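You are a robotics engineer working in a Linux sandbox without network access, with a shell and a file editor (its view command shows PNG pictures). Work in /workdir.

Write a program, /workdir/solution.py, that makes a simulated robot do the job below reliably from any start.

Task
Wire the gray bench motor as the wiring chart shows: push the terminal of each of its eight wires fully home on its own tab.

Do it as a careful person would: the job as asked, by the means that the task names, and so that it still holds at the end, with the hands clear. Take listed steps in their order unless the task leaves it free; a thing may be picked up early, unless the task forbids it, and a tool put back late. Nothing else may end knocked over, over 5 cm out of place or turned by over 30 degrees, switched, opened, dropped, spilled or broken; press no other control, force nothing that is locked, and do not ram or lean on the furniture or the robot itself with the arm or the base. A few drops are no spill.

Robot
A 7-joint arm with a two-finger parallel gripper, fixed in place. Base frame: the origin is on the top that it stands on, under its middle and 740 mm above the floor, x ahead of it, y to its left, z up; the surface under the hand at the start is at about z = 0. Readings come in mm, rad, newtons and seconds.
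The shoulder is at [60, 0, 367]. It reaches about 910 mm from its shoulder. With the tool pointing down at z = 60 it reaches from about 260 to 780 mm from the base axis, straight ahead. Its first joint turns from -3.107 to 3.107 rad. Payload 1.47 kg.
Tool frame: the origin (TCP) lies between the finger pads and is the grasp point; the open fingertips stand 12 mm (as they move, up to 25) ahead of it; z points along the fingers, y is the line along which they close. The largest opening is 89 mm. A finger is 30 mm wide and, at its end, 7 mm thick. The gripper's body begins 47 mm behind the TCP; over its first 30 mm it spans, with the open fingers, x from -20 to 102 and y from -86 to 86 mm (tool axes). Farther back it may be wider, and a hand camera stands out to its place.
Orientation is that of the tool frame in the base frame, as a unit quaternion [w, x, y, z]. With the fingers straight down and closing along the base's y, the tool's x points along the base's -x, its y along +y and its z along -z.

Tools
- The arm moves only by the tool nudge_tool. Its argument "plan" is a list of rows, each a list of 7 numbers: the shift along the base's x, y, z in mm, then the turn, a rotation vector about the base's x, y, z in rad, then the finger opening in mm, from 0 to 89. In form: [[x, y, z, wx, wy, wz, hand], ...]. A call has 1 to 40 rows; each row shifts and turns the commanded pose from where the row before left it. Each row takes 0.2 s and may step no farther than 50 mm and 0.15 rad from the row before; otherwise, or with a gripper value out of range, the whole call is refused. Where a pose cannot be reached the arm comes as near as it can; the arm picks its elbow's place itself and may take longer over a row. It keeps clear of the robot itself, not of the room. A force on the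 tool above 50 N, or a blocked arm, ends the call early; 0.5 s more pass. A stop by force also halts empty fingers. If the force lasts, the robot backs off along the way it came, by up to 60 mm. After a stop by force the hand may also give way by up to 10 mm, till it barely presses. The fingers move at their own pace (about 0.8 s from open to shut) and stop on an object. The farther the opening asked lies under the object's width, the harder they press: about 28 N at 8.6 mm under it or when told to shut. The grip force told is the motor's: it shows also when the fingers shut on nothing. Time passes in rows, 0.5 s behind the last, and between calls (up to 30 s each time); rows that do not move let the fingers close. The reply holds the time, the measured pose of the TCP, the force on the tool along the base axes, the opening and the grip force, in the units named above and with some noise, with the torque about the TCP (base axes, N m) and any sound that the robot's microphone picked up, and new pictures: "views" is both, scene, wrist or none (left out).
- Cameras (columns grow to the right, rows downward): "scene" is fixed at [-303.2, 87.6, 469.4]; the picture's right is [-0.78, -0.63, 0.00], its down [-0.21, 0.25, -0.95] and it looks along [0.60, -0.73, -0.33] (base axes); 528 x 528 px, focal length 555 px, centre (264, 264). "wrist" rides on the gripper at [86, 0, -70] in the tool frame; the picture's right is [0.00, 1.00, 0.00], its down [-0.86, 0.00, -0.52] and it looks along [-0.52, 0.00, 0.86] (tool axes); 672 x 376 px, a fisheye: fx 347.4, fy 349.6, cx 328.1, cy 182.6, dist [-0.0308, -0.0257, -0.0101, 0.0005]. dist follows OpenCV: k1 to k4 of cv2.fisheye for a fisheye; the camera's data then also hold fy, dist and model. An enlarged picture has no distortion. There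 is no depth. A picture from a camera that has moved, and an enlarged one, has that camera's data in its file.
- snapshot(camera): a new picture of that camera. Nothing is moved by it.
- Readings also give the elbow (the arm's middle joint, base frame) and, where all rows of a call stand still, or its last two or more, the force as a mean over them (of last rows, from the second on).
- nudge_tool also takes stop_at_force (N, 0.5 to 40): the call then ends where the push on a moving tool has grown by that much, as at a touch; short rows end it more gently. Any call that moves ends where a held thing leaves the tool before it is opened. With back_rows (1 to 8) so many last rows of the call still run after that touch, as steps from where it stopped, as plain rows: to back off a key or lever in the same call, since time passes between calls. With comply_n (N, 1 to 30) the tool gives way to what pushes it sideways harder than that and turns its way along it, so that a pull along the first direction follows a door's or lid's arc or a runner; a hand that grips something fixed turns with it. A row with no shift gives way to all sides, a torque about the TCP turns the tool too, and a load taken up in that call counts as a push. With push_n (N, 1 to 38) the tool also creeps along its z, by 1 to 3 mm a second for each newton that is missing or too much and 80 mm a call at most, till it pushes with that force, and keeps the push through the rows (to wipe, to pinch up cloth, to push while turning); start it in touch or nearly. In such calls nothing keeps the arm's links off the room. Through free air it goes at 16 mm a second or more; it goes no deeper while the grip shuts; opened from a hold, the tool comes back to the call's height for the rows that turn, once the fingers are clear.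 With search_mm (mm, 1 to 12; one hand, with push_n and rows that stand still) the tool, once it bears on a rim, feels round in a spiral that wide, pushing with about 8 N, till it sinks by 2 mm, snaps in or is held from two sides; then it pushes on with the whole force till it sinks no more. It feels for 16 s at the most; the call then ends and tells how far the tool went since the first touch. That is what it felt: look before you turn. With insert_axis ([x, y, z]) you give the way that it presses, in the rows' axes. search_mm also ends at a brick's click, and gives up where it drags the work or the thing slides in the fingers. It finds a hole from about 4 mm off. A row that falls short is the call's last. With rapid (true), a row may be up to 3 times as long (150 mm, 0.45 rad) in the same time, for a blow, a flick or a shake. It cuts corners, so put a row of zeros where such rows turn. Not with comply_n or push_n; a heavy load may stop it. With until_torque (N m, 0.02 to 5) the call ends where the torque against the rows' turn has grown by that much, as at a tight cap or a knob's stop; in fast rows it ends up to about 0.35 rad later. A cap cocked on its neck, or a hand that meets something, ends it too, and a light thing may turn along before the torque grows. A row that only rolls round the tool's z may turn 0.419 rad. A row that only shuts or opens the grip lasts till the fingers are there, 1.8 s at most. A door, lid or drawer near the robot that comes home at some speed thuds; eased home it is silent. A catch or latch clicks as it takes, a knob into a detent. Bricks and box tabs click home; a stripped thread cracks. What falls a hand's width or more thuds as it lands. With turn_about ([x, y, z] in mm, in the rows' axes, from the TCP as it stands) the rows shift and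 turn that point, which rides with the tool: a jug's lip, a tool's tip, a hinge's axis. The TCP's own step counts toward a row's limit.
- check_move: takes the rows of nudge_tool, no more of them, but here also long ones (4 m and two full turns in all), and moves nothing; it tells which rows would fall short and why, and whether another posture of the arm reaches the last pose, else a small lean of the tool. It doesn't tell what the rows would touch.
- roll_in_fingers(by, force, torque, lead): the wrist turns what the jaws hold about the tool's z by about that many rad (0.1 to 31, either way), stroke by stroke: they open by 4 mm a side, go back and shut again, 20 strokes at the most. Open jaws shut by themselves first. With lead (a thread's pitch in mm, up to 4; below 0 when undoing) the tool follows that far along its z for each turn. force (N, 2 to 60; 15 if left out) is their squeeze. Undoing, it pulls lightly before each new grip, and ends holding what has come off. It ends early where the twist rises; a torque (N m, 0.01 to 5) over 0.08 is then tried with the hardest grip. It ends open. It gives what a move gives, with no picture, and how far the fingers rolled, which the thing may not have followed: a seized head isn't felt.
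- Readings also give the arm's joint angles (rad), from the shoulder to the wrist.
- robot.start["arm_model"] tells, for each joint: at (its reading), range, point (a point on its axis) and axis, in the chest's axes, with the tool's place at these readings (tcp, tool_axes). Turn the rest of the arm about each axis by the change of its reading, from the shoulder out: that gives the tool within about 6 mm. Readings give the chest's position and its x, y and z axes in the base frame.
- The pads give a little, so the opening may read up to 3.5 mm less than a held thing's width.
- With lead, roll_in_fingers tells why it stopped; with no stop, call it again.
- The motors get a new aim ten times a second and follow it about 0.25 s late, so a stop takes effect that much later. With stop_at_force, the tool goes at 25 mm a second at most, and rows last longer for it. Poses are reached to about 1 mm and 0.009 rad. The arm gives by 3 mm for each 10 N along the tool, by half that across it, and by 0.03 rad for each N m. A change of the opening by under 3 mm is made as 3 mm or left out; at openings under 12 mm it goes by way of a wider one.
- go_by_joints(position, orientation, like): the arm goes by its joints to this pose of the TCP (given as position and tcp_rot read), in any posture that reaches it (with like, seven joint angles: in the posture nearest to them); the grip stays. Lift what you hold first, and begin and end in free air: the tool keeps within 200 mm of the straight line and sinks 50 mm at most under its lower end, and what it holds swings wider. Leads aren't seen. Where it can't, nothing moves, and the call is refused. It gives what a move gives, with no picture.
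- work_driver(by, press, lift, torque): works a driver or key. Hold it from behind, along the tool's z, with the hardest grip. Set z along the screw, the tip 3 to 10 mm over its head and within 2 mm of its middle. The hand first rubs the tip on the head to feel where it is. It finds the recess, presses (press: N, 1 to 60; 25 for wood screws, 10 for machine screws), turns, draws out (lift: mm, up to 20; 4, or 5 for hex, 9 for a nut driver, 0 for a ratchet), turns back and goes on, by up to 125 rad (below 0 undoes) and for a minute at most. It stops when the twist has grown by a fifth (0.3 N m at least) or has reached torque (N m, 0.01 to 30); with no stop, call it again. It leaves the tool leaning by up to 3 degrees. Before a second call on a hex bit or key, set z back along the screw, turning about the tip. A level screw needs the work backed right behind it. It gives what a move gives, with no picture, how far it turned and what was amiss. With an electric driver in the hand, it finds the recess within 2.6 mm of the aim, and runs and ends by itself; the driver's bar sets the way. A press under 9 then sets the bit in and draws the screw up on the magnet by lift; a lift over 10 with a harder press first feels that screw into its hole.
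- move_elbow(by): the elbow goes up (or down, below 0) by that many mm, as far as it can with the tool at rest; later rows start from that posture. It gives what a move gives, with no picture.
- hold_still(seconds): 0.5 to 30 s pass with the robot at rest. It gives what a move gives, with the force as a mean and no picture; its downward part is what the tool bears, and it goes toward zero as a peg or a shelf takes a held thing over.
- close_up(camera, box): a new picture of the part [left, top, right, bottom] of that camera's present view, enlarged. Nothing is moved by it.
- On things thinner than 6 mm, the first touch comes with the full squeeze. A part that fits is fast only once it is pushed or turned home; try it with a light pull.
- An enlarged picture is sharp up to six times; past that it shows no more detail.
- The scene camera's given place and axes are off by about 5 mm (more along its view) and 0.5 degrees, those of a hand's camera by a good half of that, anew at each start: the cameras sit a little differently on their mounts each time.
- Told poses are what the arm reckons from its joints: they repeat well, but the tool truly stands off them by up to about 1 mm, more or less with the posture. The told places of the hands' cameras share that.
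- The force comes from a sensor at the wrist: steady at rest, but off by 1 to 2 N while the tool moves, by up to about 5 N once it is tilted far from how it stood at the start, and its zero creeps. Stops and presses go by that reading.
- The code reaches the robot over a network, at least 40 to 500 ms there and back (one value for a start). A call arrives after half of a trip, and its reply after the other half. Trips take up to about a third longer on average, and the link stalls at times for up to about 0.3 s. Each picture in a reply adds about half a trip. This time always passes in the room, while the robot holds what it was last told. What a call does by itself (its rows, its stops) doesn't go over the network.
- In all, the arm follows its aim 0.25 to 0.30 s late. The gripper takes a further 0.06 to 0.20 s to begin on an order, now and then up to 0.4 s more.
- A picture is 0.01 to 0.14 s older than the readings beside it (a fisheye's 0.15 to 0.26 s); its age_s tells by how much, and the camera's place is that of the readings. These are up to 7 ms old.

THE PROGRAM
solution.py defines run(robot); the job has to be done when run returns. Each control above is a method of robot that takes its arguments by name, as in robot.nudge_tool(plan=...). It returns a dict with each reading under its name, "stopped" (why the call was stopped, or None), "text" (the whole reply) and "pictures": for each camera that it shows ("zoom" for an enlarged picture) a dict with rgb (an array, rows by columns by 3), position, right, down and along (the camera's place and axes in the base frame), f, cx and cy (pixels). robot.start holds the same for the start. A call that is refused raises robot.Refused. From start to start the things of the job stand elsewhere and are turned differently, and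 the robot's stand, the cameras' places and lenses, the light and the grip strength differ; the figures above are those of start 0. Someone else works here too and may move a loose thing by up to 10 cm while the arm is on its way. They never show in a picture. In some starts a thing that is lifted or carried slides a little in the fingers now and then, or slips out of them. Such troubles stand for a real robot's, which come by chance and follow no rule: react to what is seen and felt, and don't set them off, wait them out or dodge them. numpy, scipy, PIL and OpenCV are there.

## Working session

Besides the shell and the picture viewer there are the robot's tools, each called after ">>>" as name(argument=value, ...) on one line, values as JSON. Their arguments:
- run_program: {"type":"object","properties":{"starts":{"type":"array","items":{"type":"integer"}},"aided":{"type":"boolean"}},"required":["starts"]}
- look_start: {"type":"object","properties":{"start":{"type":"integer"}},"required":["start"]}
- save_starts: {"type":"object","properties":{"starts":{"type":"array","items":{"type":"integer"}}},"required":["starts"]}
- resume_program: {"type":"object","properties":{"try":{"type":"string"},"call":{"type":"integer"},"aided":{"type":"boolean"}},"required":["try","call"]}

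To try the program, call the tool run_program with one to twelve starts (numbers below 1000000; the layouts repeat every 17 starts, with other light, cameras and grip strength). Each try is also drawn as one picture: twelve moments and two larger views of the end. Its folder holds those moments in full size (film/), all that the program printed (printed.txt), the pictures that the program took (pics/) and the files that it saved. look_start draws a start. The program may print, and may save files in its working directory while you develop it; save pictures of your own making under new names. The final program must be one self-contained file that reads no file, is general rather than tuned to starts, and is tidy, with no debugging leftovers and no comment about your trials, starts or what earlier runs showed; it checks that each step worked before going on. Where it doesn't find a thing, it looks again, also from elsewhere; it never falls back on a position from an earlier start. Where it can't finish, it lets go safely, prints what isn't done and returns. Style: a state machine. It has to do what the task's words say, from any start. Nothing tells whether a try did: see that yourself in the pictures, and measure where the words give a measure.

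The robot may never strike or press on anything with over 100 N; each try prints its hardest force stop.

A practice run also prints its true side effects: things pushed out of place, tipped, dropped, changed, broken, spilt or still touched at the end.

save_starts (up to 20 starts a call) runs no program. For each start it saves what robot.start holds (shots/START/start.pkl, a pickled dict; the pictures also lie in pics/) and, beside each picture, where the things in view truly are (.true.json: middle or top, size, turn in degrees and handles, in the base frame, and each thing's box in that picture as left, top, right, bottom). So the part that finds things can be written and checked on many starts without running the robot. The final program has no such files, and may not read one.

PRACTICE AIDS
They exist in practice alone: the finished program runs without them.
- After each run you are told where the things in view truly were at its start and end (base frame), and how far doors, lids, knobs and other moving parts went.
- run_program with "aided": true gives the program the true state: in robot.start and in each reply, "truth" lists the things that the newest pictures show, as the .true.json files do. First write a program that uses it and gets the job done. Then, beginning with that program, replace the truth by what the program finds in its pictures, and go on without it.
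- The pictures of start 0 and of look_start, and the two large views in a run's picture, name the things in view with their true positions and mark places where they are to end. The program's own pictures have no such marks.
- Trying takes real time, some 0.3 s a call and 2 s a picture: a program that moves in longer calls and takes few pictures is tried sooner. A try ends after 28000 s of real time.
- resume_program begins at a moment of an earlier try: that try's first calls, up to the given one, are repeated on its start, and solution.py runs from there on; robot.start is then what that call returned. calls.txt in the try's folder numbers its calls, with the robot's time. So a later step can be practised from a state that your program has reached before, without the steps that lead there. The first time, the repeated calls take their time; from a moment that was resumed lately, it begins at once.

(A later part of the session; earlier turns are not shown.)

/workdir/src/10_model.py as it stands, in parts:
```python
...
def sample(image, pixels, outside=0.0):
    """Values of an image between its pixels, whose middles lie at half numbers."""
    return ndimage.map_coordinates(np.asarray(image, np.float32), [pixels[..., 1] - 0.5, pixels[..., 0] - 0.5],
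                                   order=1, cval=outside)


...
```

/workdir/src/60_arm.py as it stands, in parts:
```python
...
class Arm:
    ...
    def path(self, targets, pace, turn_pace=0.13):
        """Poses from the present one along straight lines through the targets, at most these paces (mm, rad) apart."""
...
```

```bash
cd /workdir && sed -n 1,520p solution.py
```

```text
"""Wires the bench motor: every spade terminal goes onto the tab that the chart gives for its colour.

Lengths are in mm and angles in degrees unless a name says otherwise. Once the motor is found, all
places are in the motor frame: its origin is on the table under the middle of the lower row of tabs,
x points into the motor, y to the left and z up.
"""
import contextlib
import itertools
from collections import Counter
from dataclasses import dataclass
from functools import lru_cache

import cv2
import numpy as np
from scipy import ndimage
from scipy.optimize import least_squares
from scipy.sparse.csgraph import connected_components, dijkstra
from scipy.spatial import cKDTree
from scipy.spatial.transform import Rotation


# ---------------------------------------------------------------- geometry

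class Pose:
    """A rigid transform."""

    def __init__(self, p=(0, 0, 0), R=None):
        self.p = np.array(p, float)
        self.R = np.eye(3) if R is None else np.array(R, float)

    def __call__(self, points):
        return np.asarray(points, float) @ self.R.T + self.p

    def __matmul__(self, other):
        return Pose(self(other.p), self.R @ other.R)

    def inverse(self):
        return Pose(-self.p @ self.R, self.R.T)

    def shifted(self, by):
        return Pose(self.p + by, self.R)

    def at_height(self, z):
        return Pose([self.p[0], self.p[1], z], self.R)

    def varied(self, change):
        """This pose after a shift and a rotation vector (rad), both in its own axes."""
        return self @ Pose(change[:3], Rotation.from_rotvec(change[3:6]).as_matrix())


def turn(axis, angle):
    return Rotation.from_euler(axis, angle, degrees=True).as_matrix()


def turn_between(start, end):
    return Rotation.from_matrix(end @ start.T).as_rotvec()


def bearing(vector):
    return float(np.degrees(np.arctan2(vector[1], vector[0])))


def wrapped(angle, around=0.0):
    return (angle - around + 180) % 360 - 180 + around


def unit(vector):
    return vector / (np.linalg.norm(vector, axis=-1, keepdims=True) + 1e-12)


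def facing(yaw, tilt=0.0):
    """Tool axes with the fingers down and the camera looking along yaw; tilt swings the tips ahead."""
    return turn('z', yaw) @ turn('y', -tilt) @ np.diag([-1.0, 1.0, -1.0])


def corners(box):
    """The corners of a box (x0, x1, y0, y1, z0, z1)."""
    return np.array(list(itertools.product(box[0:2], box[2:4], box[4:6])), float)


def lattice(box, step):
    """Points that fill a box, at most one step apart."""
    spans = [np.linspace(low, high, int(np.ceil((high - low) / step)) + 1) for low, high in np.reshape(box, (3, 2))]
    return np.stack(np.meshgrid(*spans), -1).reshape(-1, 3)


# ---------------------------------------------------------------- the shapes of motor, terminal and hand

# Feet of the tabs in the chart's order: the lower row from the left, then the upper row from the left.
TABS = np.array([[0, 45, 56], [0, 15, 56], [0, -15, 56], [0, -45, 56],
                 [0, 58, 98], [0, 28, 98], [0, -2, 98], [0, -34, 98]], float)
TAB_NAMES = ['START', 'COM', 'RUN', 'CAP', 'LINE', 'NEUT', 'LINK', 'GND']
TAB_MIDDLES = TABS + [-2.5, 0, 0]
TAB_PLATE = corners((0, 0.05, -5.75, 5.75, -3.6, 3.6))
TAB_BLADE = np.vstack([corners((-8.1, 0, -3.05, 3.05, -0.45, 0.45)), corners((-9.55, -9.5, -2, 2, -0.25, 0.25))])
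TAB_STRAP = corners((0, 0.05, 0, 30, -1.7, 1.7)) + TABS[6]
MOTOR_BOXES = [(5, 170, -105, 105, 25, 132), (25, 170, -125, 125, 0, 165), (-1, 6, -62, 72, 43, 125)]

# A terminal's frame lies at its middle, with x toward its mouth and y across its width.
HALF_LENGTH, HALF_WIDTH, HALF_HEIGHT = 13.5, 5.3, 3.3
SLEEVE_LENGTH, BARREL_RADIUS = 16.0, 3.2
SLEEVE = corners((-2.5, HALF_LENGTH, -HALF_WIDTH, HALF_WIDTH, -HALF_HEIGHT, HALF_HEIGHT))
BARREL = np.array([turn('x', angle) @ [x, BARREL_RADIUS, 0]
                   for x in (-HALF_LENGTH, -2.5) for angle in range(0, 360, 30)])


def fingertip(opening):
    """How far the fingertips stand ahead of the TCP; they swing on links of 55 mm."""
    return float(np.sqrt(55 ** 2 - (opening / 2 - 8.5) ** 2) - 29.8)


def hand_boxes(opening):
    """The hand as boxes in the tool frame; the first two are the finger plates."""
    half, tip = opening / 2, fingertip(opening)
    one_side = [(15, half, half + 7, tip - 37, tip),
                (7.5, half + 7, half + 14, tip - 37, tip - 5),
                (14, half + 1, half + 17, -47, tip - 35),
                (8, half + 17, half + 27, -47, tip - 39),
                (8, half + 27, half + 39, -47, tip - 48),
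                (8, half + 27, min(52 + 0.9 * half, 87), -70, tip - 57)]
    boxes = [(-x, x, *sorted((side * y0, side * y1)), z0, z1)
             for x, y0, y1, z0, z1 in one_side for side in (1, -1)]
    body = [(-22, 22, -43, 43, -77, -47), (-14, 14, -51, 51, -110, -47), (-30, 30, -37, 37, -240, -77),
            (-42, 42, -22, 22, -240, -77), (-22, 22, -48, 48, -240, -110), (-55, -30, -15, 15, -120, -81)]
    camera = [(69, 103, -22, 22, -96, -61), (34, 85, -6, 6, -140, -85)]
    return np.array(boxes + body + camera)


# ---------------------------------------------------------------- cameras

class View:
    """A picture with the pose of its camera and, for the wrist camera, of the hand in front of it."""

    def __init__(self, picture, camera, tool=None, opening=None):
        self.picture, self.camera, self.tool, self.opening = picture, camera, tool, opening
        self.rgb = picture['rgb']
        self.height, self.width = self.rgb.shape[:2]

    def project(self, points, camera=None):
        lens = self.picture
        x, y, z = np.moveaxis((camera or self.camera).inverse()(points), -1, 0)
        if lens.get('model') == 'fisheye':
            radius = np.hypot(x, y) + 1e-9
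            scale = self._distorted(np.arctan2(radius, z)) / radius
        else:
            scale = 1 / np.maximum(z, 1.0)
        return np.stack([lens['cx'] + lens['f'] * x * scale,
                         lens['cy'] + lens.get('fy', lens['f']) * y * scale], -1)

    def _distorted(self, angle):
        return angle * np.polyval([*self.picture['dist'][::-1], 1], angle ** 2)

    def rays(self, pixels):
        lens = self.picture
        flat = (np.asarray(pixels, float) - [lens['cx'], lens['cy']]) / [lens['f'], lens.get('fy', lens['f'])]
        ahead = np.ones(flat.shape[:-1])
        if lens.get('model') == 'fisheye':
            radius, angles = np.linalg.norm(flat, axis=-1) + 1e-9, np.linspace(0, 1.25, 200)
            ahead = radius / np.tan(np.interp(radius, self._distorted(angles), angles))
        return unit(np.concatenate([flat, ahead[..., None]], -1)) @ self.camera.R.T

    def on_level(self, pixels, z):
        """Where the pixels' rays come down to the height z."""
        rays = self.rays(pixels)
        return self.camera.p + rays * ((z - self.camera.p[2]) / np.minimum(rays[..., 2:], -1e-3))

    def scale(self, point):
        """Pixels for each mm at a point."""
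        return self.picture['f'] / max(self.camera.inverse()(point)[2], 1.0)

    def covered(self, solids, margin=0):
        """The mask of the pixels that these convex solids cover."""
        mask = np.zeros((self.height, self.width), np.uint8)
        for solid in solids:
            pixels = np.clip(self.project(solid) - 0.5, -1e5, 1e5)
            cv2.fillConvexPoly(mask, cv2.convexHull(np.round(pixels * 8).astype(np.int32)), 1, shift=3)
        return cv2.dilate(mask, disc(margin)) > 0

    def hand(self):
        """The parts of the hand that stand in the picture."""
        return [self.tool(corners(box)) for box in hand_boxes(self.opening)[:13]]


def disc(radius):
    size = 2 * int(round(radius)) + 1
    return cv2.getStructuringElement(cv2.MORPH_ELLIPSE, (size, size))


def sample(image, pixels, outside=0.0):
    """Values of an image between its pixels, whose middles lie at half numbers."""
    return ndimage.map_coordinates(np.asarray(image, np.float32), [pixels[..., 1] - 0.5, pixels[..., 0] - 0.5],
                                   order=1, cval=outside)


def outline(view, solids, hidden=(), gap=3.0):
    """Points on the seen outline of a union of convex solids, and the outline's normals in the picture."""
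    shapes = []
    for solid in [*solids, *hidden]:
        pixels = view.project(solid)
        ring = cv2.convexHull(pixels.astype(np.float32), returnPoints=False)[:, 0]
        sides = np.roll(pixels[ring], -1, 0) - pixels[ring]
        normals = unit(sides[:, ::-1] * [1, -1])
        normals *= np.sign(((pixels[ring] - pixels.mean(0)) * normals).sum())
        shapes.append((solid[ring], np.linalg.norm(sides, axis=1), normals, (normals * pixels[ring]).sum(1)))
    points, directions, owners = [], [], []
    for index, (ring, lengths, normals, _) in enumerate(shapes[:len(solids)]):
        for start, end, length, normal in zip(ring, np.roll(ring, -1, 0), lengths, normals):
            count = min(int(length / gap), 60)
            points += [start + (end - start) * (k + 1) / (count + 1) for k in range(count)]
            directions += [normal] * count
            owners += [index] * count
    points, directions = np.reshape(points, (-1, 3)), np.reshape(directions, (-1, 2))
    pixels = view.project(points)
    seen = ((pixels > 4) & (pixels < [view.width - 4, view.height - 4])).all(1)
    for index, (_, _, normals, offsets) in enumerate(shapes):
        margin = 1.5 if index < len(solids) else 4.0
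        seen &= ((pixels @ normals.T - offsets).max(1) > margin) | (np.array(owners) == index)
    return points[seen], directions[seen]


def falling_edges(image, pixels, normals, reach):
    """The steepest fall of a grey image, or change of a coloured one, along each normal: its pixel and slope."""
    steps = np.arange(-reach - 1, reach + 1.01, 0.5)
    lines = pixels[:, None] + steps[None, :, None] * normals[:, None]
    profiles = [sample(channel, lines) for channel in cv2.split(image)]
    falls = -2 * ndimage.gaussian_filter1d(profiles, 1.5, axis=2, order=1, mode='nearest')
    fall = falls[0] if len(falls) == 1 else np.linalg.norm(falls, axis=0)
    rows, best = np.arange(len(pixels)), fall[:, 1:-1].argmax(1) + 1
    before, peak, after = fall[rows, best - 1], fall[rows, best], fall[rows, best + 1]
    fraction = np.clip((after - before) / np.maximum(2 * (2 * peak - before - after), 1e-9), -1, 1)
    return pixels + (steps[best] + 0.5 * fraction)[:, None] * normals, peak


def edge_misses(view, camera, points, normals, pixels):
    """How far the points lie outside the edges found for them."""
    return ((view.project(points, camera) - pixels) * normals).sum(1)


def softened(misses, size):
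    """Residuals for a least-squares fit in which misses far above this size count for little."""
    return misses / (1 + (misses / size) ** 2) ** 0.35


def peaks(image, radius, floor, count):
    """The pixels of the strongest local maxima."""
    rows, columns = np.nonzero((image >= cv2.dilate(image, disc(radius))) & (image > floor))
    order = np.argsort(-image[rows, columns])[:count]
    return np.stack([columns[order], rows[order]], 1) + 0.5


# ---------------------------------------------------------------- finding the motor

def wire_fans(views):
    """Places on the table where thin lines of several wire colours lie together, the likeliest first."""
    cell, cells = 15.0, 120
    seen = np.zeros((3, cells, cells), np.float32)
    for view in views:
        rgb = cv2.GaussianBlur(view.rgb.astype(np.float32), (0, 0), 0.6) + 8
        for channel, lead in enumerate((1.9, 1.12, 1.35)):
            mask = (rgb[..., channel] > lead * np.delete(rgb, channel, 2).max(2)).astype(np.uint8)
            wide = cv2.dilate(cv2.erode(mask, disc(3)), disc(12))
            places = view.on_level(np.argwhere(mask > wide)[:, ::-1] + 0.5, 2.0)
            index = np.floor(places[:, :2] / cell + cells / 2).astype(int)
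            index = index[((index >= 0) & (index < cells)).all(1)]
            seen[channel, index[:, 1], index[:, 0]] = 1
    nearby = [cv2.filter2D(layer, -1, disc(150 / cell).astype(np.float32)) for layer in seen]
    score = cv2.GaussianBlur(np.prod(np.clip(nearby, 0.5, np.reshape([8, 40, 30], (3, 1, 1))), axis=0), (0, 0), 3)
    places = (peaks(score, 12, 20, 3) - cells / 2) * cell
    return [place for place in places if 250 < np.linalg.norm(place) < 760]


def brassiness(view):
    rgb = view.rgb.astype(np.float32)
    return (rgb[..., 0] + rgb[..., 1]) / 2 - rgb[..., 2]


def brass_spots(view, scale):
    """How much each pixel looks like the middle of a brass piece of a tab's size."""
    smooth = cv2.GaussianBlur(brassiness(view), (0, 0), 2.2 * scale)
    size = 2 * int(7.5 * scale) + 1
    spots = cv2.morphologyEx(smooth, cv2.MORPH_TOPHAT, np.ones((size, size), np.uint8))
    return np.where(view.covered(view.hand()), 0, spots).astype(np.float32)


def find_board(view):
    """The motor frame from the pattern of the tabs in a picture taken from above, or None."""
    scale = view.picture['f'] / (view.camera.p[2] - TABS[:, 2].mean())
    spots = peaks(brass_spots(view, scale), 8 * scale, 14, 90)
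    best, best_score = None, 5.0
    for left, right in ((0, 3), (0, 2), (1, 3), (4, 6), (5, 7)):
        places = view.on_level(spots, TABS[left, 2])
        spans = np.linalg.norm(places[:, None] - places[None], axis=2)
        for i, j in np.argwhere(abs(spans / (TABS[left, 1] - TABS[right, 1]) - 1) < 0.07):
            R = turn('z', bearing(places[i] - places[j]) - 90)
            frame = Pose((places[i] + places[j] - R @ (TAB_MIDDLES[left] + TAB_MIDDLES[right])) / 2, R)
            if frame.inverse()(view.camera.p)[0] > -20:
                continue
            misses = np.linalg.norm(view.project(frame(TAB_MIDDLES))[:, None] - spots, axis=2).min(1) / scale
            score = np.exp(-(misses / 3.5) ** 2).sum()
            if score > best_score:
                best, best_score = frame, score
    return best


class Calibration:
    """Fits the motor frame and the error of the wrist camera's mount to the outlines of tabs and fingers."""

    SOLIDS = [shape + foot for foot in TABS for shape in (TAB_PLATE, TAB_BLADE)]
    # Expected sizes of the unknowns: frame shift and turn, mount shift and turn, swelling of outlines.
    SPREAD = np.array([30, 30, 0.3, 0.001, 0.001, 0.2, 4, 4, 6, 0.015, 0.015, 0.015, 0.3])

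    def __init__(self, frame):
        self.first_guess = frame
        self.unknowns = np.zeros(13)
        self.told, self.edges, self.fingers = [], [], []

    @property
    def frame(self):
        return self.first_guess.varied(self.unknowns[:6])

    @property
    def mount(self):
        return self.unknowns[6:12]

    def _corrected(self, told):
        back = self.frame.inverse()
        return View(told.picture, back @ told.camera.varied(self.mount), back @ told.tool, told.opening)

    def _measure(self, told, reach, shift=0.0):
        view = self._corrected(told)
        points, normals = outline(view, self.SOLIDS, [TAB_STRAP, *view.hand()], gap=2.0)
        scale = view.scale(TABS.mean(0))
        pixels, slope = falling_edges(brassiness(view), view.project(points) + shift, normals, reach * scale)
        sharp = slope > 6
        return points[sharp], normals[sharp] / scale, pixels[sharp]

    def _misses(self, unknowns):
        back = self.first_guess.varied(unknowns[:6]).inverse()
        return [edge_misses(told, back @ told.camera.varied(unknowns[6:12]), *edges) + unknowns[12]
                for told, edges in zip(self.told, self.edges)]

    def _solve(self):
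        def residuals(unknowns):
            fingers = [4 * softened(edge_misses(told, told.camera.varied(unknowns[6:12]), *edges), 0.3)
                       for told, edges in self.fingers]
            return np.concatenate([*(softened(misses, 0.15) for misses in self._misses(unknowns)),
                                   *fingers, unknowns / self.SPREAD])
        self.unknowns = least_squares(residuals, self.unknowns, x_scale=self.SPREAD, max_nfev=25).x

    def add_board(self, told):
        """Takes in a view, posed as the robot told it; returns whether the tabs were found in it."""
        view = self._corrected(told)
        scale = view.scale(TABS.mean(0))
        steps = np.arange(-16, 16.1, 0.5) * scale
        shifts = np.stack(np.meshgrid(steps, steps), -1).reshape(-1, 1, 2)
        match = np.sqrt(sample(brass_spots(view, scale), view.project(TAB_MIDDLES) + shifts)).sum(1)
        before = self.unknowns
        self.told.append(told)
        self.edges.append(self._measure(told, 2.0, shifts[match.argmax()]))
        for reach in (1.2, 0.6):
            self._solve()
            self.edges[-1] = self._measure(told, reach)
        self._solve()
        misses = abs(self._misses(self.unknowns)[-1])
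        if (misses < 0.25).sum() > max(60, 0.6 * len(misses)):
            return True
        del self.told[-1], self.edges[-1]
        self.unknowns = before
        return False

    def add_fingers(self, views):
        """Takes in views of the nearly shut fingers before several backgrounds; returns whether they were found."""
        told = View(views[-1].picture, views[-1].tool.inverse() @ views[-1].camera,
                    opening=np.mean([view.opening for view in views]))
        brightest = np.max([view.rgb.mean(2) for view in views], axis=0)
        half = told.opening / 2
        flanks = [([15, side * (half + 7.2), z], [side, 0]) for side in (1, -1) for z in np.linspace(14, 20, 12)]
        tips = [([15, side * (half + y), 23.7], [0, -1]) for side in (1, -1) for y in np.linspace(3.8, 5.8, 12)]
        points, normals = (np.array(part, float) for part in zip(*flanks, *tips))
        scale = told.scale(points[0])
        pixels, slope = falling_edges(-brightest, told.project(points, told.camera.varied(self.mount)),
                                      normals, 2.0 * scale)
        sharp = slope > 5
        self.fingers.append((told, (points[sharp], normals[sharp] / scale, pixels[sharp])))
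        self._solve()
        return sharp.mean() > 0.5


# ---------------------------------------------------------------- the chart and its colours

def read_swatches(view):
    """The paper's colour and those of the chart's eight patches in the order of TABS, or None."""
    smooth = cv2.GaussianBlur(view.rgb.astype(np.float32), (0, 0), 1.0)
    contrast = cv2.morphologyEx(smooth, cv2.MORPH_GRADIENT, disc(1)).max(2)
    _, labels, stats, middles = cv2.connectedComponentsWithStats((contrast < 12).astype(np.uint8), connectivity=4)
    patches = []
    for label in np.nonzero((stats[:, 4] > 600) & (stats[:, 4] < 12000))[0]:
        sides = cv2.minAreaRect(np.argwhere(labels == label).astype(np.float32))[1]
        if stats[label, 4] > 0.85 * sides[0] * sides[1] and max(sides) < 1.7 * min(sides):
            patches.append(label)
    patches = [label for label in patches if 0.6 < stats[label, 4] / np.median(stats[patches, 4]) < 1.6]
    if len(patches) != len(TABS):
        return None
    rays = view.rays(middles[patches])
    leftward, upward = (rays[:, 1:] / rays[:, :1]).T
    order = [k for row in np.argsort(upward).reshape(2, 4) for k in sorted(row, key=lambda k: -leftward[k])]
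    inside = np.isin(labels, patches).astype(np.uint8)
    paper = np.median(smooth[cv2.dilate(inside, disc(12)) > cv2.dilate(inside, disc(5))], axis=0)
    return paper, np.array([np.median(smooth[labels == patches[k]], axis=0) for k in order])


class Palette:
    """Tells for each pixel whose tab's colour it has."""

    TABLE = len(TABS)

    def __init__(self, paper, swatches, table):
        self.white = paper / paper.mean()
        paints, table = swatches / paper * 190, table / self.white
        shades = [(self.TABLE, table * light * [warmth, 1, 1 / warmth])
                  for light in (0.2, 0.3, 0.45, 0.6, 0.8, 1.0, 1.1, 1.2, 1.3, 1.4) for warmth in (0.97, 1.01, 1.05)]
        shades += [(self.TABLE, np.hypot(table, glare)) for glare in (70, 110)]
        shades = [(owner, shade) for owner, shade in shades if self._exposed(shade).min() < 215]
        for tab, paint in enumerate(paints):
            looks = [np.hypot(paint, gloss) for gloss in (0, 25, 45, 65)]
            looks += [paint * light * [warmth, 1, 1 / warmth] for light in (0.5, 0.7, 1.0) for warmth in (1.0, 1.1)]
            matt = np.sqrt(np.maximum(paint ** 2 - 45 ** 2, 0.3 * paint ** 2))
            looks += [matt * light for light in (0.75, 1.0, 1.25)]
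            looks += [paint * light for light in (1.25, 1.4, 1.55) if np.median(paint) > 180]
            shades += [(tab, look * share + 0.8 * table * (1 - share)) for look in looks for share in (1.0, 0.8, 0.6)]
        self.owners = np.array([owner for owner, _ in shades], np.uint8)
        self.tree = cKDTree(self._tones(np.array([self._exposed(shade) for _, shade in shades])))
        self.vivid = np.nonzero(np.linalg.norm(self._tones(paints)[:, :2], axis=1) > 0.65)[0]
        self.dark = np.nonzero(paints.max(1) < 135)[0]

    def _exposed(self, rgb):
        """A colour as the camera gives it: what is too bright burns out toward white."""
        return np.minimum(rgb + max(np.sort(rgb)[1:].mean() - 255, 0), 255 / self.white)

    @staticmethod
    def _tones(rgb):
        level = np.log(rgb + 12)
        return np.stack([level[..., 0] - level[..., 1], level[..., 2] - level[..., 1], 0.3 * level.max(-1)], -1)

    @lru_cache(maxsize=8)
    def labels(self, view):
        smooth = cv2.GaussianBlur(view.rgb.astype(np.float32), (0, 0), 0.8)
        labels = self.owners[self.tree.query(self._tones(smooth / self.white))[1]]
        # The blurred rim of a vivid thing looks like one of the dull colours.
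        vivid = np.isin(labels, self.vivid).astype(np.uint8)
        labels[cv2.dilate(vivid, disc(2)) > vivid] = self.TABLE
        return labels

    def masks(self, view, tab, scale):
        """The pixels of a tab's colour, made whole where another wire runs across, and those of the other colours."""
        labels = self.labels(view)
        own, foreign = (labels == tab).astype(np.uint8), ((labels != tab) & (labels != self.TABLE)).astype(np.uint8)
        own |= foreign & cv2.morphologyEx(own, cv2.MORPH_CLOSE, disc(2.5 * scale))
        own = cv2.morphologyEx(own, cv2.MORPH_CLOSE, disc(0.9 * scale))
        return own, foreign & ~own


# ---------------------------------------------------------------- finding terminals and wires

class Contours:
    """The edges in one view, whatever their colours."""

    def __init__(self, view, near):
        self.view, self.scale = view, view.scale(near)
        self.figure = 1.6 * np.log(cv2.GaussianBlur(view.rgb.astype(np.float32), (0, 0), 1.2) + 25)

    def edges(self, pose, reach):
        """The terminal's outline in its own frame, its normals, and where and how sharply the picture has it."""
        points, normals = outline(self.view, [pose(SLEEVE), pose(BARREL)], self.view.hand(), 0.6 * self.scale)
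        pixels, slope = falling_edges(self.figure, self.view.project(points), normals, reach * self.scale)
        return pose.inverse()(points), normals / self.scale, pixels, slope > 0.035

    def agreement(self, pose):
        """The share of the terminal's outline that is in the picture."""
        points, _, pixels, sharp = self.edges(pose, 1.0)
        close = np.linalg.norm(self.view.project(pose(points)) - pixels, axis=1) < 1.0 + 0.3 * self.scale
        return (close & sharp).sum() / max(len(close), 40)


class SeatedContours(Contours):
    """The edges of a terminal on its tab, without those of its mouth, which the tab's plate would confuse."""

    def edges(self, pose, reach):
        edges = super().edges(pose, reach)
        return [part[edges[0][:, 0] < HALF_LENGTH - 1] for part in edges]


class Silhouette(Contours):
    """The pixels of one colour in one view."""

    def __init__(self, view, near, palette, tab):
        super().__init__(view, near)
        own, foreign = palette.masks(view, tab, self.scale)
        self.mask = cv2.GaussianBlur(own.astype(np.float32), (0, 0), 1.0)
        self.foreign = cv2.morphologyEx(foreign, cv2.MORPH_OPEN, disc(0.7 * self.scale))
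        # The shaded sides of a dark thing show no colour, so its outline is taken from the brightness.
        self.figure = view.rgb[..., 1].astype(np.float32) / -90 if tab in palette.dark else self.mask

    def edges(self, pose, reach):
        """The outline as far as no other wire hides it."""
        edges = super().edges(pose, reach)
        shown = sample(self.foreign, self.view.project(pose(edges[0]))) < 0.5
        return [part[shown] for part in edges]

    def agreement(self, pose):
        """The share of the terminal's outline that is in the picture, times the share that has its colour."""
        inside = pose([[x, y, 0] for x in (1, 4, 7, 10) for y in (-2, 2)] + [[x, 0, 0] for x in (-8, -5)])
        colour = sample(np.maximum(self.mask, 0.6 * self.foreign), self.view.project(inside))
        return super().agreement(pose) * colour.mean()


# How far a fit may go from its guess: shifts, then turns (rad), along the terminal's own axes.
ANY_POSE = np.array([20, 20, 20, 1.0, 1.0, 1.0])
LYING_POSE = np.array([20, 20, 0.02, 0.002, 0.002, 1.0])
RAISED_POSE = np.array([20, 20, 0.05, 0.02, 0.05, 1.0])
```

```bash
cd /workdir && python - <<'E'
import os,re,random
used={int(re.search(r'start(\d+)',d).group(1)) for d in os.listdir('runs') if 'start' in d}
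if os.path.isdir('shots'): used|={int(d) for d in os.listdir('shots') if d.isdigit()}
random.seed()
lay=random.sample(range(17),12)
out=[]
for l in lay:
    while True:
        s=random.randrange(1000,999999)
        if s%17==l and s not in used: out.append(s);break
print(out,lay,len(used))
E
```

```text
[575056, 314673, 843183, 612798, 665306, 641119, 591355, 513985, 523307, 145831, 625788, 458734] [14, 3, 0, 16, 11, 15, 10, 7, 13, 5, 1, 6] 177
```

```bash
cd /workdir && sed -n 520,1080p solution.py
```

```text
RAISED_POSE = np.array([20, 20, 0.05, 0.02, 0.05, 1.0])
SEATED_POSE = np.array([3, 1, 1, 0.02, 0.2, 0.2])


def fit_terminal(silhouettes, guess, spread, reaches=(3.0, 2.0, 1.2, 0.8)):
    """The pose near the guess that fits the silhouettes best, and how well it agrees with them (0 to 1)."""
    unknowns, spread = np.zeros(7), np.r_[spread, 0.7]
    for reach in reaches:
        edges = [silhouette.edges(guess.varied(unknowns), reach) for silhouette in silhouettes]

        def residuals(values):
            back = guess.varied(values).inverse()
            misses = [edge_misses(seen.view, back @ seen.view.camera, *edge)[sharp] + values[6] / seen.scale
                      for seen, (*edge, sharp) in zip(silhouettes, edges)]
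            return np.r_[softened(np.concatenate(misses), reach / 4), 0.5 * values / spread]
        unknowns = least_squares(residuals, unknowns, x_scale=[1, 1, 1, 0.1, 0.1, 0.1, 1], max_nfev=12).x
    pose = guess.varied(unknowns)
    return pose, float(np.mean([silhouette.agreement(pose) for silhouette in silhouettes]))


def lying(place, heading):
    """The pose of a terminal flat on the table."""
    return Pose([place[0], place[1], HALF_HEIGHT], turn('z', heading))


def attitude(terminal):
    """A terminal's heading, the rise of its mouth, and its roll; upside down is as good as upright."""
    heading, dip, roll = Rotation.from_matrix(terminal.R).as_euler('ZYX', degrees=True)
    return heading, -dip, wrapped(2 * roll) / 2


def is_flat(terminal):
    """Whether a fitted pose differs from lying flat by no more than the fit's noise."""
    _, rise, roll = attitude(terminal)
    return abs(rise) < 4.5 and abs(roll) < 12 and terminal.p[2] < HALF_HEIGHT + 2.6


class Survey:
    """What lies on a stretch of bench: the places that have one colour in all of several views."""

    STEP = 2.0
    # Points that a terminal with the start of its wire covers, and points beside it that stay free.
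    COVERED = [[x, y, 0] for x in (0, 5, 11) for y in (-3.5, 3.5)] + [[x, 0, 0] for x in range(-21, -2, 3)]
    FREE = [[x, y, 0] for x in (-12, -8) for y in (-6.5, 6.5)] + [[x, y, 0] for x in (18, 21) for y in (-3, 0, 3)]

    def __init__(self, views, palette, region):
        self.views, self.palette = views, palette
        spans = [np.arange(low, high, self.STEP) for low, high in zip(region[0], [*region[-1][:2], 106])]
        self.grid = np.stack(np.meshgrid(*spans, indexing='ij'), -1) + self.STEP / 2
        colours, sightings = np.full(self.grid.shape[:3], 255, np.uint8), 0
        for view in views:
            masks = [palette.masks(view, tab, view.scale(region.mean(0)))[0] for tab in range(len(TABS))]
            bits = sum(cv2.dilate(mask, disc(1)) << tab for tab, mask in enumerate(masks))
            bits[view.covered(view.hand() + [corners(box) for box in MOTOR_BOXES], 6)] = 255
            pixels = np.clip(view.project(self.grid) + 1, 0, [view.width + 1, view.height + 1]).astype(int)
            bits = np.pad(bits, 1, constant_values=255)[pixels[..., 1], pixels[..., 0]]
            colours, sightings = colours & bits, sightings + (bits != 255)
        self.filled = [((colours >> tab) & 1 == 1) & (sightings >= 2) for tab in range(len(TABS))]
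        self.points = [self.grid[filled] for filled in self.filled]

    def narrow(self, view):
        """Drops the places that a further view shows to be empty."""
        shown = (self.palette.labels(view) != Palette.TABLE) | view.covered(view.hand(), 6)
        self.points = [points[sample(shown, view.project(points), 1.0) > 0] for points in self.points]

    def terminal(self, tab):
        """The pose of the loose terminal of this tab's colour, or None, and how well the pictures agree with it."""
        bulk = ndimage.uniform_filter(self.filled[tab].astype(np.float32), (5, 5, 3))
        best, best_agreement = None, 0.0
        for _ in range(4):
            if bulk.max() < 0.5:
                break
            thickest = self.grid[np.unravel_index(bulk.argmax(), bulk.shape)]
            lump = np.linalg.norm(self.grid - thickest, axis=-1) < 12
            sleeve = self.grid[lump & (bulk > 0.85 * bulk.max())].mean(0)
            bulk[lump] = 0
            silhouettes = [Silhouette(view, sleeve, self.palette, tab) for view in self.views]
            for guess, spread, handicap in self._guesses(silhouettes, sleeve):
                pose, agreement = fit_terminal(silhouettes, guess, spread)
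                if 0.35 < agreement < 0.6:
                    pose, agreement = max((fit_terminal(silhouettes, pose @ Pose([slide, 0, 0]), spread)
                                           for slide in (-3.5, 0, 3.5)), key=lambda fit: fit[1])
                handicap += 0.001 * abs(attitude(pose)[2])
                if agreement > max(0.4 + handicap / 3, best_agreement + handicap):
                    best, best_agreement = pose, agreement - handicap
                if best_agreement > 0.72:
                    return best, best_agreement
        return best, best_agreement

    def _guesses(self, silhouettes, sleeve):
        """Rough poses of a terminal whose sleeve is about here, each with the freedom and handicap of its fit."""
        def likeliest(places, pitches):
            turns = [turn('z', heading) @ turn('y', pitch) for heading in range(0, 360, 10) for pitch in pitches]
            poses = [Pose(place, R) @ Pose([-5, 0, 0]) for place in places for R in turns]
            points = np.array([pose(self.COVERED + self.FREE) for pose in poses])
            shown = sum(sample(silhouette.mask, silhouette.view.project(points)) for silhouette in silhouettes)
            return poses[int(np.argmax(shown @ np.r_[np.ones(len(self.COVERED)), -np.ones(len(self.FREE))]))]

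        if sleeve[2] < 10:
            yield likeliest(lattice((-6, 6, -6, 6, 0, 0), 3) + [*sleeve[:2], HALF_HEIGHT], [0]), LYING_POSE, 0.0
        raised = likeliest(lattice((-3, 3, -3, 3, 0, 0), 3) + sleeve, [0, -25, 25, 50, 75])
        for roll in (0, 60, -60):
            yield raised @ Pose(R=turn('x', roll)), ANY_POSE, 0.2

    def refine(self, tab, terminal, view):
        """A terminal's pose from a further, closer view, or None if it is no longer there."""
        silhouettes = [Silhouette(seen, terminal.p, self.palette, tab) for seen in (*self.views, view)]
        free, free_overall = fit_terminal(silhouettes, terminal, ANY_POSE)
        flat, flat_overall = fit_terminal(silhouettes, lying(free.p, attitude(free)[0]), LYING_POSE)
        pose, agreement = fit_terminal(silhouettes[-1:], flat, LYING_POSE)
        raised, raised_agreement = fit_terminal(silhouettes[-1:], free, RAISED_POSE)
        if not is_flat(free) and raised_agreement + free_overall / 2 > agreement + flat_overall / 2 + 0.03:
            pose, agreement = raised, raised_agreement
        return pose if agreement > 0.4 else None


def cross_edges(from_behind):
    """Four points on each of the edges that run across a terminal, as far as they are seen from this end."""
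    def line(x, z, places=(-4, -1.5, 1.5, 4)):
        return [[x, y, z] for y in places]

    def rim(*angles):
        return [turn('x', angle) @ [-HALF_LENGTH, 0, 3.2] for angle in angles]
    edges = [line(HALF_LENGTH, HALF_HEIGHT), line(2.5, HALF_HEIGHT), rim(-45, -30, 30, 45)]
    if from_behind:
        return edges + [line(-2.5, -3.1, (-4.2, -3.7, 3.7, 4.2)), rim(130, 145, 215, 230)]
    return edges + [line(HALF_LENGTH, -HALF_HEIGHT), line(-2.1, HALF_HEIGHT)]


def apparent_size(view, terminal):
    """How many times as wide a terminal's barrel looks as it would at this pose."""
    contours = Contours(view, terminal.p)
    flanks = view.project(terminal([[[x, y, 0] for x in np.linspace(-12.5, -8, 12)] for y in (-3.14, 3.14)]))
    across = flanks[1] - flanks[0]
    right, left = (falling_edges(contours.figure, flank, unit(across), 0.8 * contours.scale)[0] for flank in flanks)
    return np.median(np.linalg.norm(left - right, axis=1) / np.linalg.norm(across, axis=1))


def measure_hold(view, hold):
    """How a terminal that should be at this pose in the tool frame really sits there, or None if it is not seen.

    Between the flat pads it slides, and swivels about the place where they pinch it. A slight roll is left out of
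    the result, since the terminal rights itself when it is pushed.
    """
    guess = view.tool @ hold
    scale = view.scale(guess.p)
    slopes = ndimage.gaussian_filter(np.log(view.rgb + 20.0), (0.15 * scale, 0.15 * scale, 0), order=(1, 0, 0))
    sharpness = np.linalg.norm(slopes, axis=2) * scale
    sharpness = sharpness ** 2 / (sharpness ** 2 + 0.3 ** 2)
    marks = np.reshape(cross_edges(guess.inverse()(view.camera.p)[0] < 0), (-1, 3))
    plain = lattice((4.5, 12, -3, 3, HALF_HEIGHT, HALF_HEIGHT), 1.5)
    slides, fits = lattice((-8, 8, 0, 0, -2, 2), 0.25) * [1, 1, 2], []
    for pitch, roll in itertools.product(range(-40, 41, 2), (0, -5, 5, -10, 10, -20, 20, -32, 32, -45, 45)):
        rolled = Pose([-1, 0, 0], turn('y', pitch) @ turn('x', roll)) @ Pose([1, 0, 0])
        swivel = rolled @ Pose(R=turn('x', -np.clip(roll, -10, 10)))
        shown, stray = (sample(sharpness, view.project(guess(rolled(points) + slides[:, None]))).mean(1)
                        for points in (marks, plain))
        scores = shown - 0.5 * stray - abs(slides) @ [0.01, 0, 0.05] - 0.004 * (abs(pitch) + abs(roll))
        fits.append((scores.max(), shown[scores.argmax()], swivel.shifted(slides[scores.argmax()])))
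    _, agreement, change = max(fits, key=lambda fit: fit[0])
    found = hold @ change
    backward, sight = found.p[0] - hold.p[0], found.p - view.tool.inverse()(view.camera.p)
    if backward > 1.2:
        # A slide toward the fingertips looks like one backward, except that it makes the terminal look smaller.
        farther = 1 / apparent_size(view, view.tool @ found) - 1
        found = found.shifted(sight * np.clip(farther, 0, backward / -sight[0]))
    return found if agreement > 0.52 else None


def measure_seat(views, home):
    """The pose of a terminal that should sit at home on its tab, or None if it is not there."""
    contours = [SeatedContours(view, home.p) for view in views]
    mouth, best, best_agreement = Pose([HALF_LENGTH, 0, 0]), None, 0.42
    for yaw, pitch in itertools.product((0, -9, 9), repeat=2):
        for out in (0, 2.5, 5):
            guess = home @ mouth @ Pose([-out, 0, 0], turn('z', yaw) @ turn('y', pitch)) @ mouth.inverse()
            pose, agreement = fit_terminal(contours, guess, SEATED_POSE, (1.5, 1.0, 0.6))
            if agreement > best_agreement + 0.02:
                best, best_agreement = pose, agreement
        if best_agreement > 0.7:
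            break
    return best


# ---------------------------------------------------------------- planning grasps

HOLD_DEPTH = 22.3       # from the TCP down to the axis of a held terminal
FLOOR_GAP = 0.4         # under the fingertips while they shut
CLEARANCE = 2.0
HANGING = 7.5           # a wire above this height passes over a terminal that lies flat
SHUT = 1.5
APPROACH = 130.0        # the hand comes and goes this far along its fingers
CLEAR_HEIGHT = 185.0    # of the TCP, for moving about over wires and motor

TERMINAL_POINTS = np.vstack([lattice((-2.5, HALF_LENGTH, -HALF_WIDTH, HALF_WIDTH, -HALF_HEIGHT, HALF_HEIGHT), 7),
                             lattice((-HALF_LENGTH, -6, -2.7, 2.7, -2.7, 2.7), 6)])
MOTOR_POINTS = np.vstack([*(TAB_BLADE + foot for foot in TABS),
                          lattice((0, 0, -62, 72, 43, 125), 7), lattice((5, 5, -105, 105, 25, 132), 7),
                          lattice((25, 25, -130, 130, 0, 140), 10), lattice((50, 140, -130, 130, 163, 163), 20)])
# The part of the bench over which the wires of the lower row hang once they are plugged in.
UNDER_LOOPS = np.array([(0, 45), (-42, 43), (-70, 35), (-95, 19), (-118, -2), (-129, -33), (-129, -65), (-117, -97),
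                        (-86, -128), (-45, -135), (0, -90)], np.float32)


@dataclass
class Grasp:
    """Where the hand shuts to take a terminal."""
    kind: str               # 'sides', 'ends', 'sleeve' or 'wire'
    tool: Pose
    opening: float
    hold: Pose              # what is held, in the tool frame, once the fingers are shut
    cost: float

    def fits(self, width):
        """Whether fingers that stop at this width hold what they should."""
        if self.kind == 'wire':
            return 0.6 < width < 12
        return abs(width - np.ptp(self.hold(TERMINAL_POINTS if self.kind == 'ends' else SLEEVE)[:, 1])) < 2.2

    @property
    def squeeze(self):
        """The opening to ask for; holds by the ends have little bite, and squeezed hard they would spring off."""
        return {'ends': 2 * HALF_LENGTH - 5, 'sleeve': SLEEVE_LENGTH - 6}.get(self.kind, 0.0)


def is_upper(tab):
    return bool(TABS[tab, 2] > TABS[0, 2])


def seat(tab):
    """The pose of a terminal that is fully home on this tab."""
    return Pose(TABS[tab] - [HALF_LENGTH, 0, 0])


def obstacles(terminals):
    return np.vstack([MOTOR_POINTS, *(terminal(TERMINAL_POINTS) for terminal in terminals)])


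def clearance(tool, opening, points, approach=APPROACH):
    """The least distance from these points to the hand, which comes in that far along its fingers."""
    boxes = hand_boxes(opening)
    local = tool.inverse()(points)[:, None]
    gaps = np.maximum(boxes[:, 0::2] - [0, 0, approach] - local, local - boxes[:, 1::2])
    return float(np.sqrt((np.maximum(gaps, 0) ** 2).sum(2).min()))


def plugging_tool(tab, hold, points):
    """The tool's pose with a terminal that it holds like this fully home, or None if the hand has no room there.

    To gain room the hand may lean a little, since the terminal then swivels between the pads.
    """
    pivot, options = Pose([HALF_LENGTH - 9, 0, 0]), []
    for pitch in (0, -2, -4, -6, -9, -12, 3, 6, 9, 12):
        tool = seat(tab) @ pivot @ Pose(R=turn('y', pitch)) @ pivot.inverse() @ hold.inverse()
        room = clearance(tool, 14, points, 0)
        if room > 1 and tool.R[2, 2] < -0.75:
            options.append((abs(pitch) + 2.5 * max(3.5 - room, 0), tool))
    return min(options, key=lambda option: option[0])[1] if options else None


def reseating_tool(tab, points):
    """The tool's pose for taking a terminal that is on its tab, or None if the hand has no room there."""
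    tool = Pose(seat(tab).p + [-12, 0, HOLD_DEPTH], facing(0))
    return tool if clearance(tool, 19, points) > 0.5 else None


def way_out(tool):
    """The two poses by which the hand leaves from among the wires, and in reverse comes there."""
    above = tool @ Pose([0, 0, -APPROACH])
    return tool @ Pose([0, 0, -62]), Pose(above.p, facing(bearing(-tool.R[:, 0]))).at_height(CLEAR_HEIGHT)


def raised_to(tool, height):
    """The pose after backing off along the fingers, and then going straight up to at least this height."""
    clear = tool @ Pose([0, 0, -np.clip(height - tool.p[2], 12, 40)])
    return clear.at_height(max(height, clear.p[2]))


def finger_height(tool, opening):
    """The height of the fingers' lowest corner."""
    return min(tool(corners(box))[:, 2].min() for box in hand_boxes(opening)[:4])


def upright(terminal):
    """The same terminal with the upper one of its two flat sides as its top."""
    return terminal if terminal.R[2, 2] >= 0 else terminal @ Pose(R=turn('x', 180))


def side_tool(terminal, pitch, lean, reverse, stick_out, opening=17.0, aside=0.0):
    """The tool's pose for holding a terminal by its sides, with the camera behind it or, reversed, ahead of it."""
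    heading, rise, _ = attitude(terminal)
    R = turn('z', heading) @ turn('y', -rise) @ turn('x', lean) @ turn('y', rise - pitch) @ facing(180 * reverse)
    slant = np.clip(abs(rise - pitch) / 30, 0, 1)
    pinch = HALF_LENGTH - stick_out + slant * (stick_out - HALF_LENGTH + 1)
    along = (HALF_LENGTH - stick_out - pinch) * (0.75 if reverse else -0.75)
    tool = Pose(terminal([pinch, 0, 0]), R) @ Pose([along, aside, -HOLD_DEPTH + 3 * slant])
    return tool @ Pose([0, 0, max(FLOOR_GAP - finger_height(tool, opening), 0) / R[2, 2]])


def side_grasps(terminal, stick_outs, pitches=()):
    """Holds by the sides in which the mouth is that far ahead of the TCP; leaning, they reach closer to the motor."""
    _, rise, roll = attitude(terminal)
    pitches = {*pitches, *(round(float(np.clip(rise * share, -30, 30))) for share in (0, 0.5, 1))}
    leans = {0, -4, 4, -7, 7} | {round(float(np.clip(roll, -limit, limit))) for limit in (15, 25, 90)}
    for pitch, lean, reverse, stick_out in itertools.product(pitches, leans, (False, True), stick_outs):
        # The pads turn the terminal onto its nearest pair of faces.
        faces = 90 * round((roll - lean) / 110)
        skew, held = abs(roll - lean - faces), facing(180 * reverse).T @ turn('y', pitch - rise) @ turn('x', faces)
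        for opening, aside in ((17, 0), (14, 0), (19, 2), (19, -2)):
            opening += 2 * (skew > 15)
            tool = side_tool(terminal, pitch, lean, reverse, stick_out, opening, aside)
            seen = (tool.inverse() @ terminal).shifted([0, aside, 0])
            pinched = seen([[1, y, z] for y in (-HALF_WIDTH, HALF_WIDTH) for z in (-HALF_HEIGHT, HALF_HEIGHT)])
            bite = fingertip(2 * HALF_WIDTH) - np.sort(pinched[:, 2])[1]
            if bite > 2.6 and tool.R[2, 2] < -0.8:
                cost = (8 * max(6 - bite, 0) + max(skew, 3 * skew - 16) + abs(faces) + abs(rise - pitch)
                        + 3 * abs(opening - 17) + 8 * stick_outs.index(stick_out))
                yield Grasp('sides', tool, opening, Pose(seen.p, held), cost)


def end_grasps(terminal):
    """Holds from mouth to barrel, just above the wire; tilted back, they reach close to the motor."""
    heading, rise, _ = attitude(terminal)
    pinch = terminal.p - [0, 0, 1.1 + HALF_LENGTH * abs(terminal.R[2, 0])]
    for yaw in (heading + 90, heading - 90) if abs(rise) < 20 else ():
        for tilt, along in ((3, 0), (-4, -7), (12, 10), (18, 10.5), (24, 11), (30, 11), (-12, -10)):
            R = facing(yaw, tilt)
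            tool = Pose(pinch - R @ [along, 0, fingertip(2 * HALF_LENGTH)], R)
            tool = tool.shifted([0, 0, max(0.2 - finger_height(tool, 2 * HALF_LENGTH), 0)])
            cost = 50 + 0.6 * abs(tilt) + 7 * max(tilt - 18, 0) + 8 * max(rise, 0)
            yield Grasp('ends', tool, 35.0, tool.inverse() @ upright(terminal), cost)


def sleeve_grasps(terminal):
    """Holds by the two ends of the sleeve, which reach right up to the motor.

    The hand is tilted far back, so that one finger passes over the barrel with its corner hanging down beside it.
    """
    heading, rise, _ = attitude(terminal)
    pinch = terminal(SLEEVE.mean(axis=0))
    for side, tilt, share in itertools.product((90, -90), (18, 24, 30, 36, -24, -30), (1, 0.5)):
        R = turn('z', heading) @ turn('y', -rise * share) @ facing(side, tilt)
        for along in (7, 10):
            tool = Pose(pinch - R @ [along * np.sign(tilt), 0, fingertip(SLEEVE_LENGTH) + BARREL_RADIUS], R)
            hold = tool.inverse() @ upright(terminal)
            bite = fingertip(SLEEVE_LENGTH) - np.sort(hold(SLEEVE)[:, 2])[1]
            if bite > 1.4 and R[2, 2] < -0.75:
                cost = 45 + 40 * max(2.5 - bite, 0) + along + 0.5 * abs(tilt) + abs(rise) * (1 - share)
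                yield Grasp('sleeve', tool, SLEEVE_LENGTH + 7, hold, cost)


def root_of(wire):
    """The index of the point at which a wire comes out of the motor."""
    return int(np.argmax(wire[:, 0] - abs(wire[:, 2] - 40)))


def middle_line(wire):
    """Points along the middle of a wire, about 6 mm apart, from its end as far as it is seen back to its root."""
    tree = cKDTree(wire)
    links = tree.sparse_distance_matrix(tree, 14)
    parts = connected_components(links)[1]
    gaps = np.linalg.norm(wire - wire[root_of(wire)], axis=1)
    start = np.argmin(np.where(parts == np.bincount(parts).argmax(), gaps, np.inf))
    steps = np.floor(dijkstra(links, indices=start) / 6)
    return np.array([np.median(wire[steps == step], axis=0) for step in np.unique(steps[np.isfinite(steps)])[::-1]])


def wire_grasps(wire):
    """Holds on the outer half of a wire, by which its terminal can be drawn out from where the hand has no room."""
    line = middle_line(wire) if len(wire) else []
    for step in range(6, min(len(line) // 2 + 2, 17)):
        along = unit(line[step - 2] - line[step + 2])
        for reverse, tilt in itertools.product((0, 180), (0, 12, -12, 24, -24)) if abs(along[2]) < 0.75 else ():
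            tool = Pose(line[step], facing(bearing(along) + reverse, tilt)) @ Pose([0, 0, 7 - fingertip(17)])
            tool = tool.shifted([0, 0, max(FLOOR_GAP - finger_height(tool, 17), 0)])
            cost = 4 * step + 0.6 * abs(tilt) + 30 * abs(along[2])
            yield Grasp('wire', tool, 17.0, tool.inverse() @ Pose(line[step]), cost)


def covered_area(local, x_range, y_range):
    """How many square mm of a strip on both sides of the x axis have a point above or below them."""
    x, y = local[:, 0], abs(local[:, 1])
    cells = local[(x > x_range[0]) & (x < x_range[1]) & (y >= y_range[0]) & (y < y_range[1]), :2] // 2
    return 4.0 * len(np.unique(cells @ [1, 1000]))


def crowding(grasp, own, foreign):
    """The cost of the wire that would get under the fingers or between them, or has to be swept aside."""
    half, back = grasp.opening / 2, grasp.tool.inverse()
    hanging, low = back(foreign[foreign[:, 2] > HANGING]), back(foreign[foreign[:, 2] <= HANGING])
    cost = 0.1 * covered_area(hanging, (-15, 15), (0, 16))
    if grasp.kind == 'wire':
        local = back(foreign)
        cost += 0.5 * covered_area(local[local[:, 2] < fingertip(grasp.opening) + 2], (-16, 16), (0, half + 8))
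    if grasp.kind == 'sides':
        cost += 0.4 * covered_area(np.vstack([back(own), low]), (-15, 15), (half, half + 7))
        cost += 1.5 * covered_area(low, (-15, 15), (0, half - 1))
    return cost


def sidestep(tool, loops, points, length, width):
    """The pose near this one, on its level and no closer to the motor, that has the least wire hanging round it."""
    hanging, points, options = tool.inverse()(loops), points[points[:, 2] > 2 * HALF_HEIGHT + 1], [(np.inf, tool)]
    for shift in lattice((-42, 0, -36, 36, 0, 0), 6):
        if min(clearance(tool.shifted(share * shift), 11, points) for share in (0.5, 1)) > CLEARANCE or not shift.any():
            under = covered_area(hanging - shift @ tool.R, (-length / 2, length / 2), (0, width / 2))
            options.append((under + np.hypot(0.5 * shift[0], shift[1]), tool.shifted(shift)))
    return min(options, key=lambda option: option[0])[1]


def sweep(grasp, terminal, loops, points):
    """Where the shut fingers start and end to push hanging wires off a terminal, or None if none hang over it.

    They only ever push toward the motor, which puts no pull on the terminals that are plugged in.
    """
    if covered_area(grasp.tool.inverse()(loops), (-17, 17), (0, grasp.opening / 2 + 8)) < 20:
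        return None
    rise = terminal(SLEEVE)[:, 2].max() + 1.2 - finger_height(grasp.tool, 2 * HALF_WIDTH)
    end = grasp.tool @ Pose([0, 0, rise / grasp.tool.R[2, 2]])
    return sidestep(end, loops, points, 36, 22), end


def near(points, place, radius):
    return points[np.linalg.norm(points[:, :2] - place[:2], axis=1) < radius]


def under_loops(terminal):
    """How deep a terminal and the room to take it reach in under the wires of the lower row."""
    spots = terminal([[HALF_LENGTH, 0, 0], [3, 13, 0], [3, -13, 0], [-22, 13, 0], [-22, -13, 0]])
    return max(cv2.pointPolygonTest(UNDER_LOOPS, (x, y), True) for x, y, _ in spots.tolist())


def lies_free(terminal, tab, points, leans=(0,)):
    """Whether the hand has room to take a terminal for plugging it in."""
    ways = [(True, 21.0), (False, 21.0)] if is_upper(tab) else [(False, 25.5)]
    return any(clearance(side_tool(terminal, 0, lean, *way), 17, points) > CLEARANCE for lean in leans for way in ways)


def laying_tool(terminal, hold, opening):
    """The tool's pose for laying a held terminal down like this, as nearly as the hand can lean."""
    tool = terminal @ hold.inverse()
    excess = max(np.arccos(np.clip(-tool.R[2, 2], -1, 1)) - np.radians(40), 0)
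    R = Rotation.from_rotvec(unit(np.cross(tool.R[:, 2], [0, 0, -1])) * excess).as_matrix() @ tool.R
    tool = Pose(terminal.p - R @ hold.p, R)
    lowest = min(finger_height(tool, opening) - FLOOR_GAP, (tool @ hold)(TERMINAL_POINTS)[:, 2].min())
    return tool.shifted([0, 0, -lowest])


def sprung(pose, root, share):
    """Where a terminal that is let go comes to lie, as its wire draws it back a little and turns it outward."""
    heading, outward = attitude(pose)[0], pose.p - root
    return lying(pose.p - 7 * share * unit(outward), heading + 0.25 * share * wrapped(bearing(outward) - heading))


def clutter(terminal, wires, terminals):
    """The cost of the wires that lie under or beside a terminal, and of the other terminals under its wire."""
    beside, behind = terminal.inverse()(wires), terminal.inverse()(terminals)
    return (covered_area(beside, (-28, 16), (0, 9)) + 0.3 * covered_area(beside, (-30, 20), (9, 19))
            + covered_area(behind, (-60, -14), (0, 8)))


def resting_places(terminal, own, foreign, others, extra_cost):
    """Poses at which to let a terminal go, the best first, each followed by those into which it may spring."""
    own = np.vstack([own, terminal.p])
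    root = own[root_of(own)]
    detours = np.linalg.norm(own - root, axis=1) + np.linalg.norm(own - terminal.p, axis=1)
    span = np.linalg.norm(terminal.p - root)
    reach = max(np.clip(0.85 * np.percentile(detours, 95), span, span + 25), 112)
    heading, spots = attitude(terminal)[0], []
    for place in lattice((-220, -40, -150, 150, 0, 0), 6):
        way = np.linalg.norm(place[:2] - terminal.p[:2])
        if np.linalg.norm(place - root) < reach and (way < 100 or np.linalg.norm(place - root) < 130):
            # A wire swings about its root and takes the terminal part of the way round with it.
            natural = heading + 0.55 * wrapped(bearing(place - root) - bearing(terminal.p - root))
            wires, terminals = near(foreign, place, 45), near(others, place, 68)
            for swing in (0, 25, -25):
                poses = [sprung(lying(place, natural + swing), root, share) for share in (0, 0.6, 1.2)]
                cost = np.mean([clutter(pose, wires, terminals) for pose in poses])
                spots.append((cost + way + 0.8 * abs(swing) + extra_cost(poses[0]), poses))
    return [poses for _, poses in sorted(spots, key=lambda spot: spot[0])]


# ---------------------------------------------------------------- the arm

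SHOULDER = np.array([60.0, 0.0, 367.0])


class Blocked(Exception):
    """A move through free air did not arrive."""


class Arm:
    """The robot's controls and readings in a frame of choice."""

    def __init__(self, robot):
        self.robot, self.reading = robot, robot.start
        self.frame, self.mount = Pose(), np.zeros(6)
        self.opening = 89.0
        self.lens = robot.snapshot(camera='wrist')['pictures']['wrist']
        self.eye = self.pose.inverse() @ self.told_camera(self.lens)
        self.eye_readings = [self.eye.p]

    # -- readings

    @staticmethod
    def told_camera(picture):
        return Pose(picture['position'], Rotation.from_matrix(
            np.stack([picture['right'], picture['down'], picture['along']], 1)).as_matrix())

    @property
    def pose(self):
        told = Pose(self.reading['position'], Rotation.from_quat(np.roll(self.reading['tcp_rot'], -1)).as_matrix())
        return self.frame.inverse() @ told

    @property
    def force(self):
        return np.asarray(self.reading.get('mean force', self.reading['ft_force'])) @ self.frame.R

    @property
    def width(self):
        return self.reading['width']

    @property
    def squeezing(self):
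        return self.width > self.opening + 1 or self.reading['grip_force'] > 3

    def is_at(self, target):
        return (np.linalg.norm(self.pose.p - target.p) < 4
                and np.linalg.norm(turn_between(self.pose.R, target.R)) < 0.06)

    def twist(self, pose):
        """About the angle that the last joint has with the tool at this pose."""
        placed = self.frame @ pose
        return wrapped(180 + bearing(placed.p - SHOULDER) - bearing(-placed.R[:, 0]))

    # -- moves

    def path(self, targets, pace, turn_pace=0.13):
        """Poses from the present one along straight lines through the targets, at most these paces (mm, rad) apart."""
        poses, twist = [self.pose], np.degrees(self.reading['joint angles'][-1])
        for target in targets:
            start = poses[-1]
            swing = wrapped(bearing(target.R[:, 0]) - bearing(start.R[:, 0]), twist - self.twist(target))
            twist = self.twist(target)
            lean = turn_between(start.R, turn('z', -swing) @ target.R)
            angle = abs(np.radians(swing)) + np.linalg.norm(lean)
            count = int(max(np.linalg.norm(target.p - start.p) / pace, angle / turn_pace)) + 1
            poses += [Pose(start.p + (target.p - start.p) * share,
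                           turn('z', swing * share) @ Rotation.from_rotvec(lean * share).as_matrix() @ start.R)
                      for share in np.arange(1, count + 1) / count]
        return poses

    def rows(self, poses):
        return [np.r_[self.frame.R @ (b.p - a.p), self.frame.R @ turn_between(a.R, b.R), self.opening].tolist()
                for a, b in zip(poses, poses[1:])]

    def reaches(self, *targets):
        """Whether the joints would let the tool go through these poses."""
        reply = self.robot.check_move(plan=self.rows(self.path(targets, 150, 0.6)))
        return 'would fall short' not in reply
```

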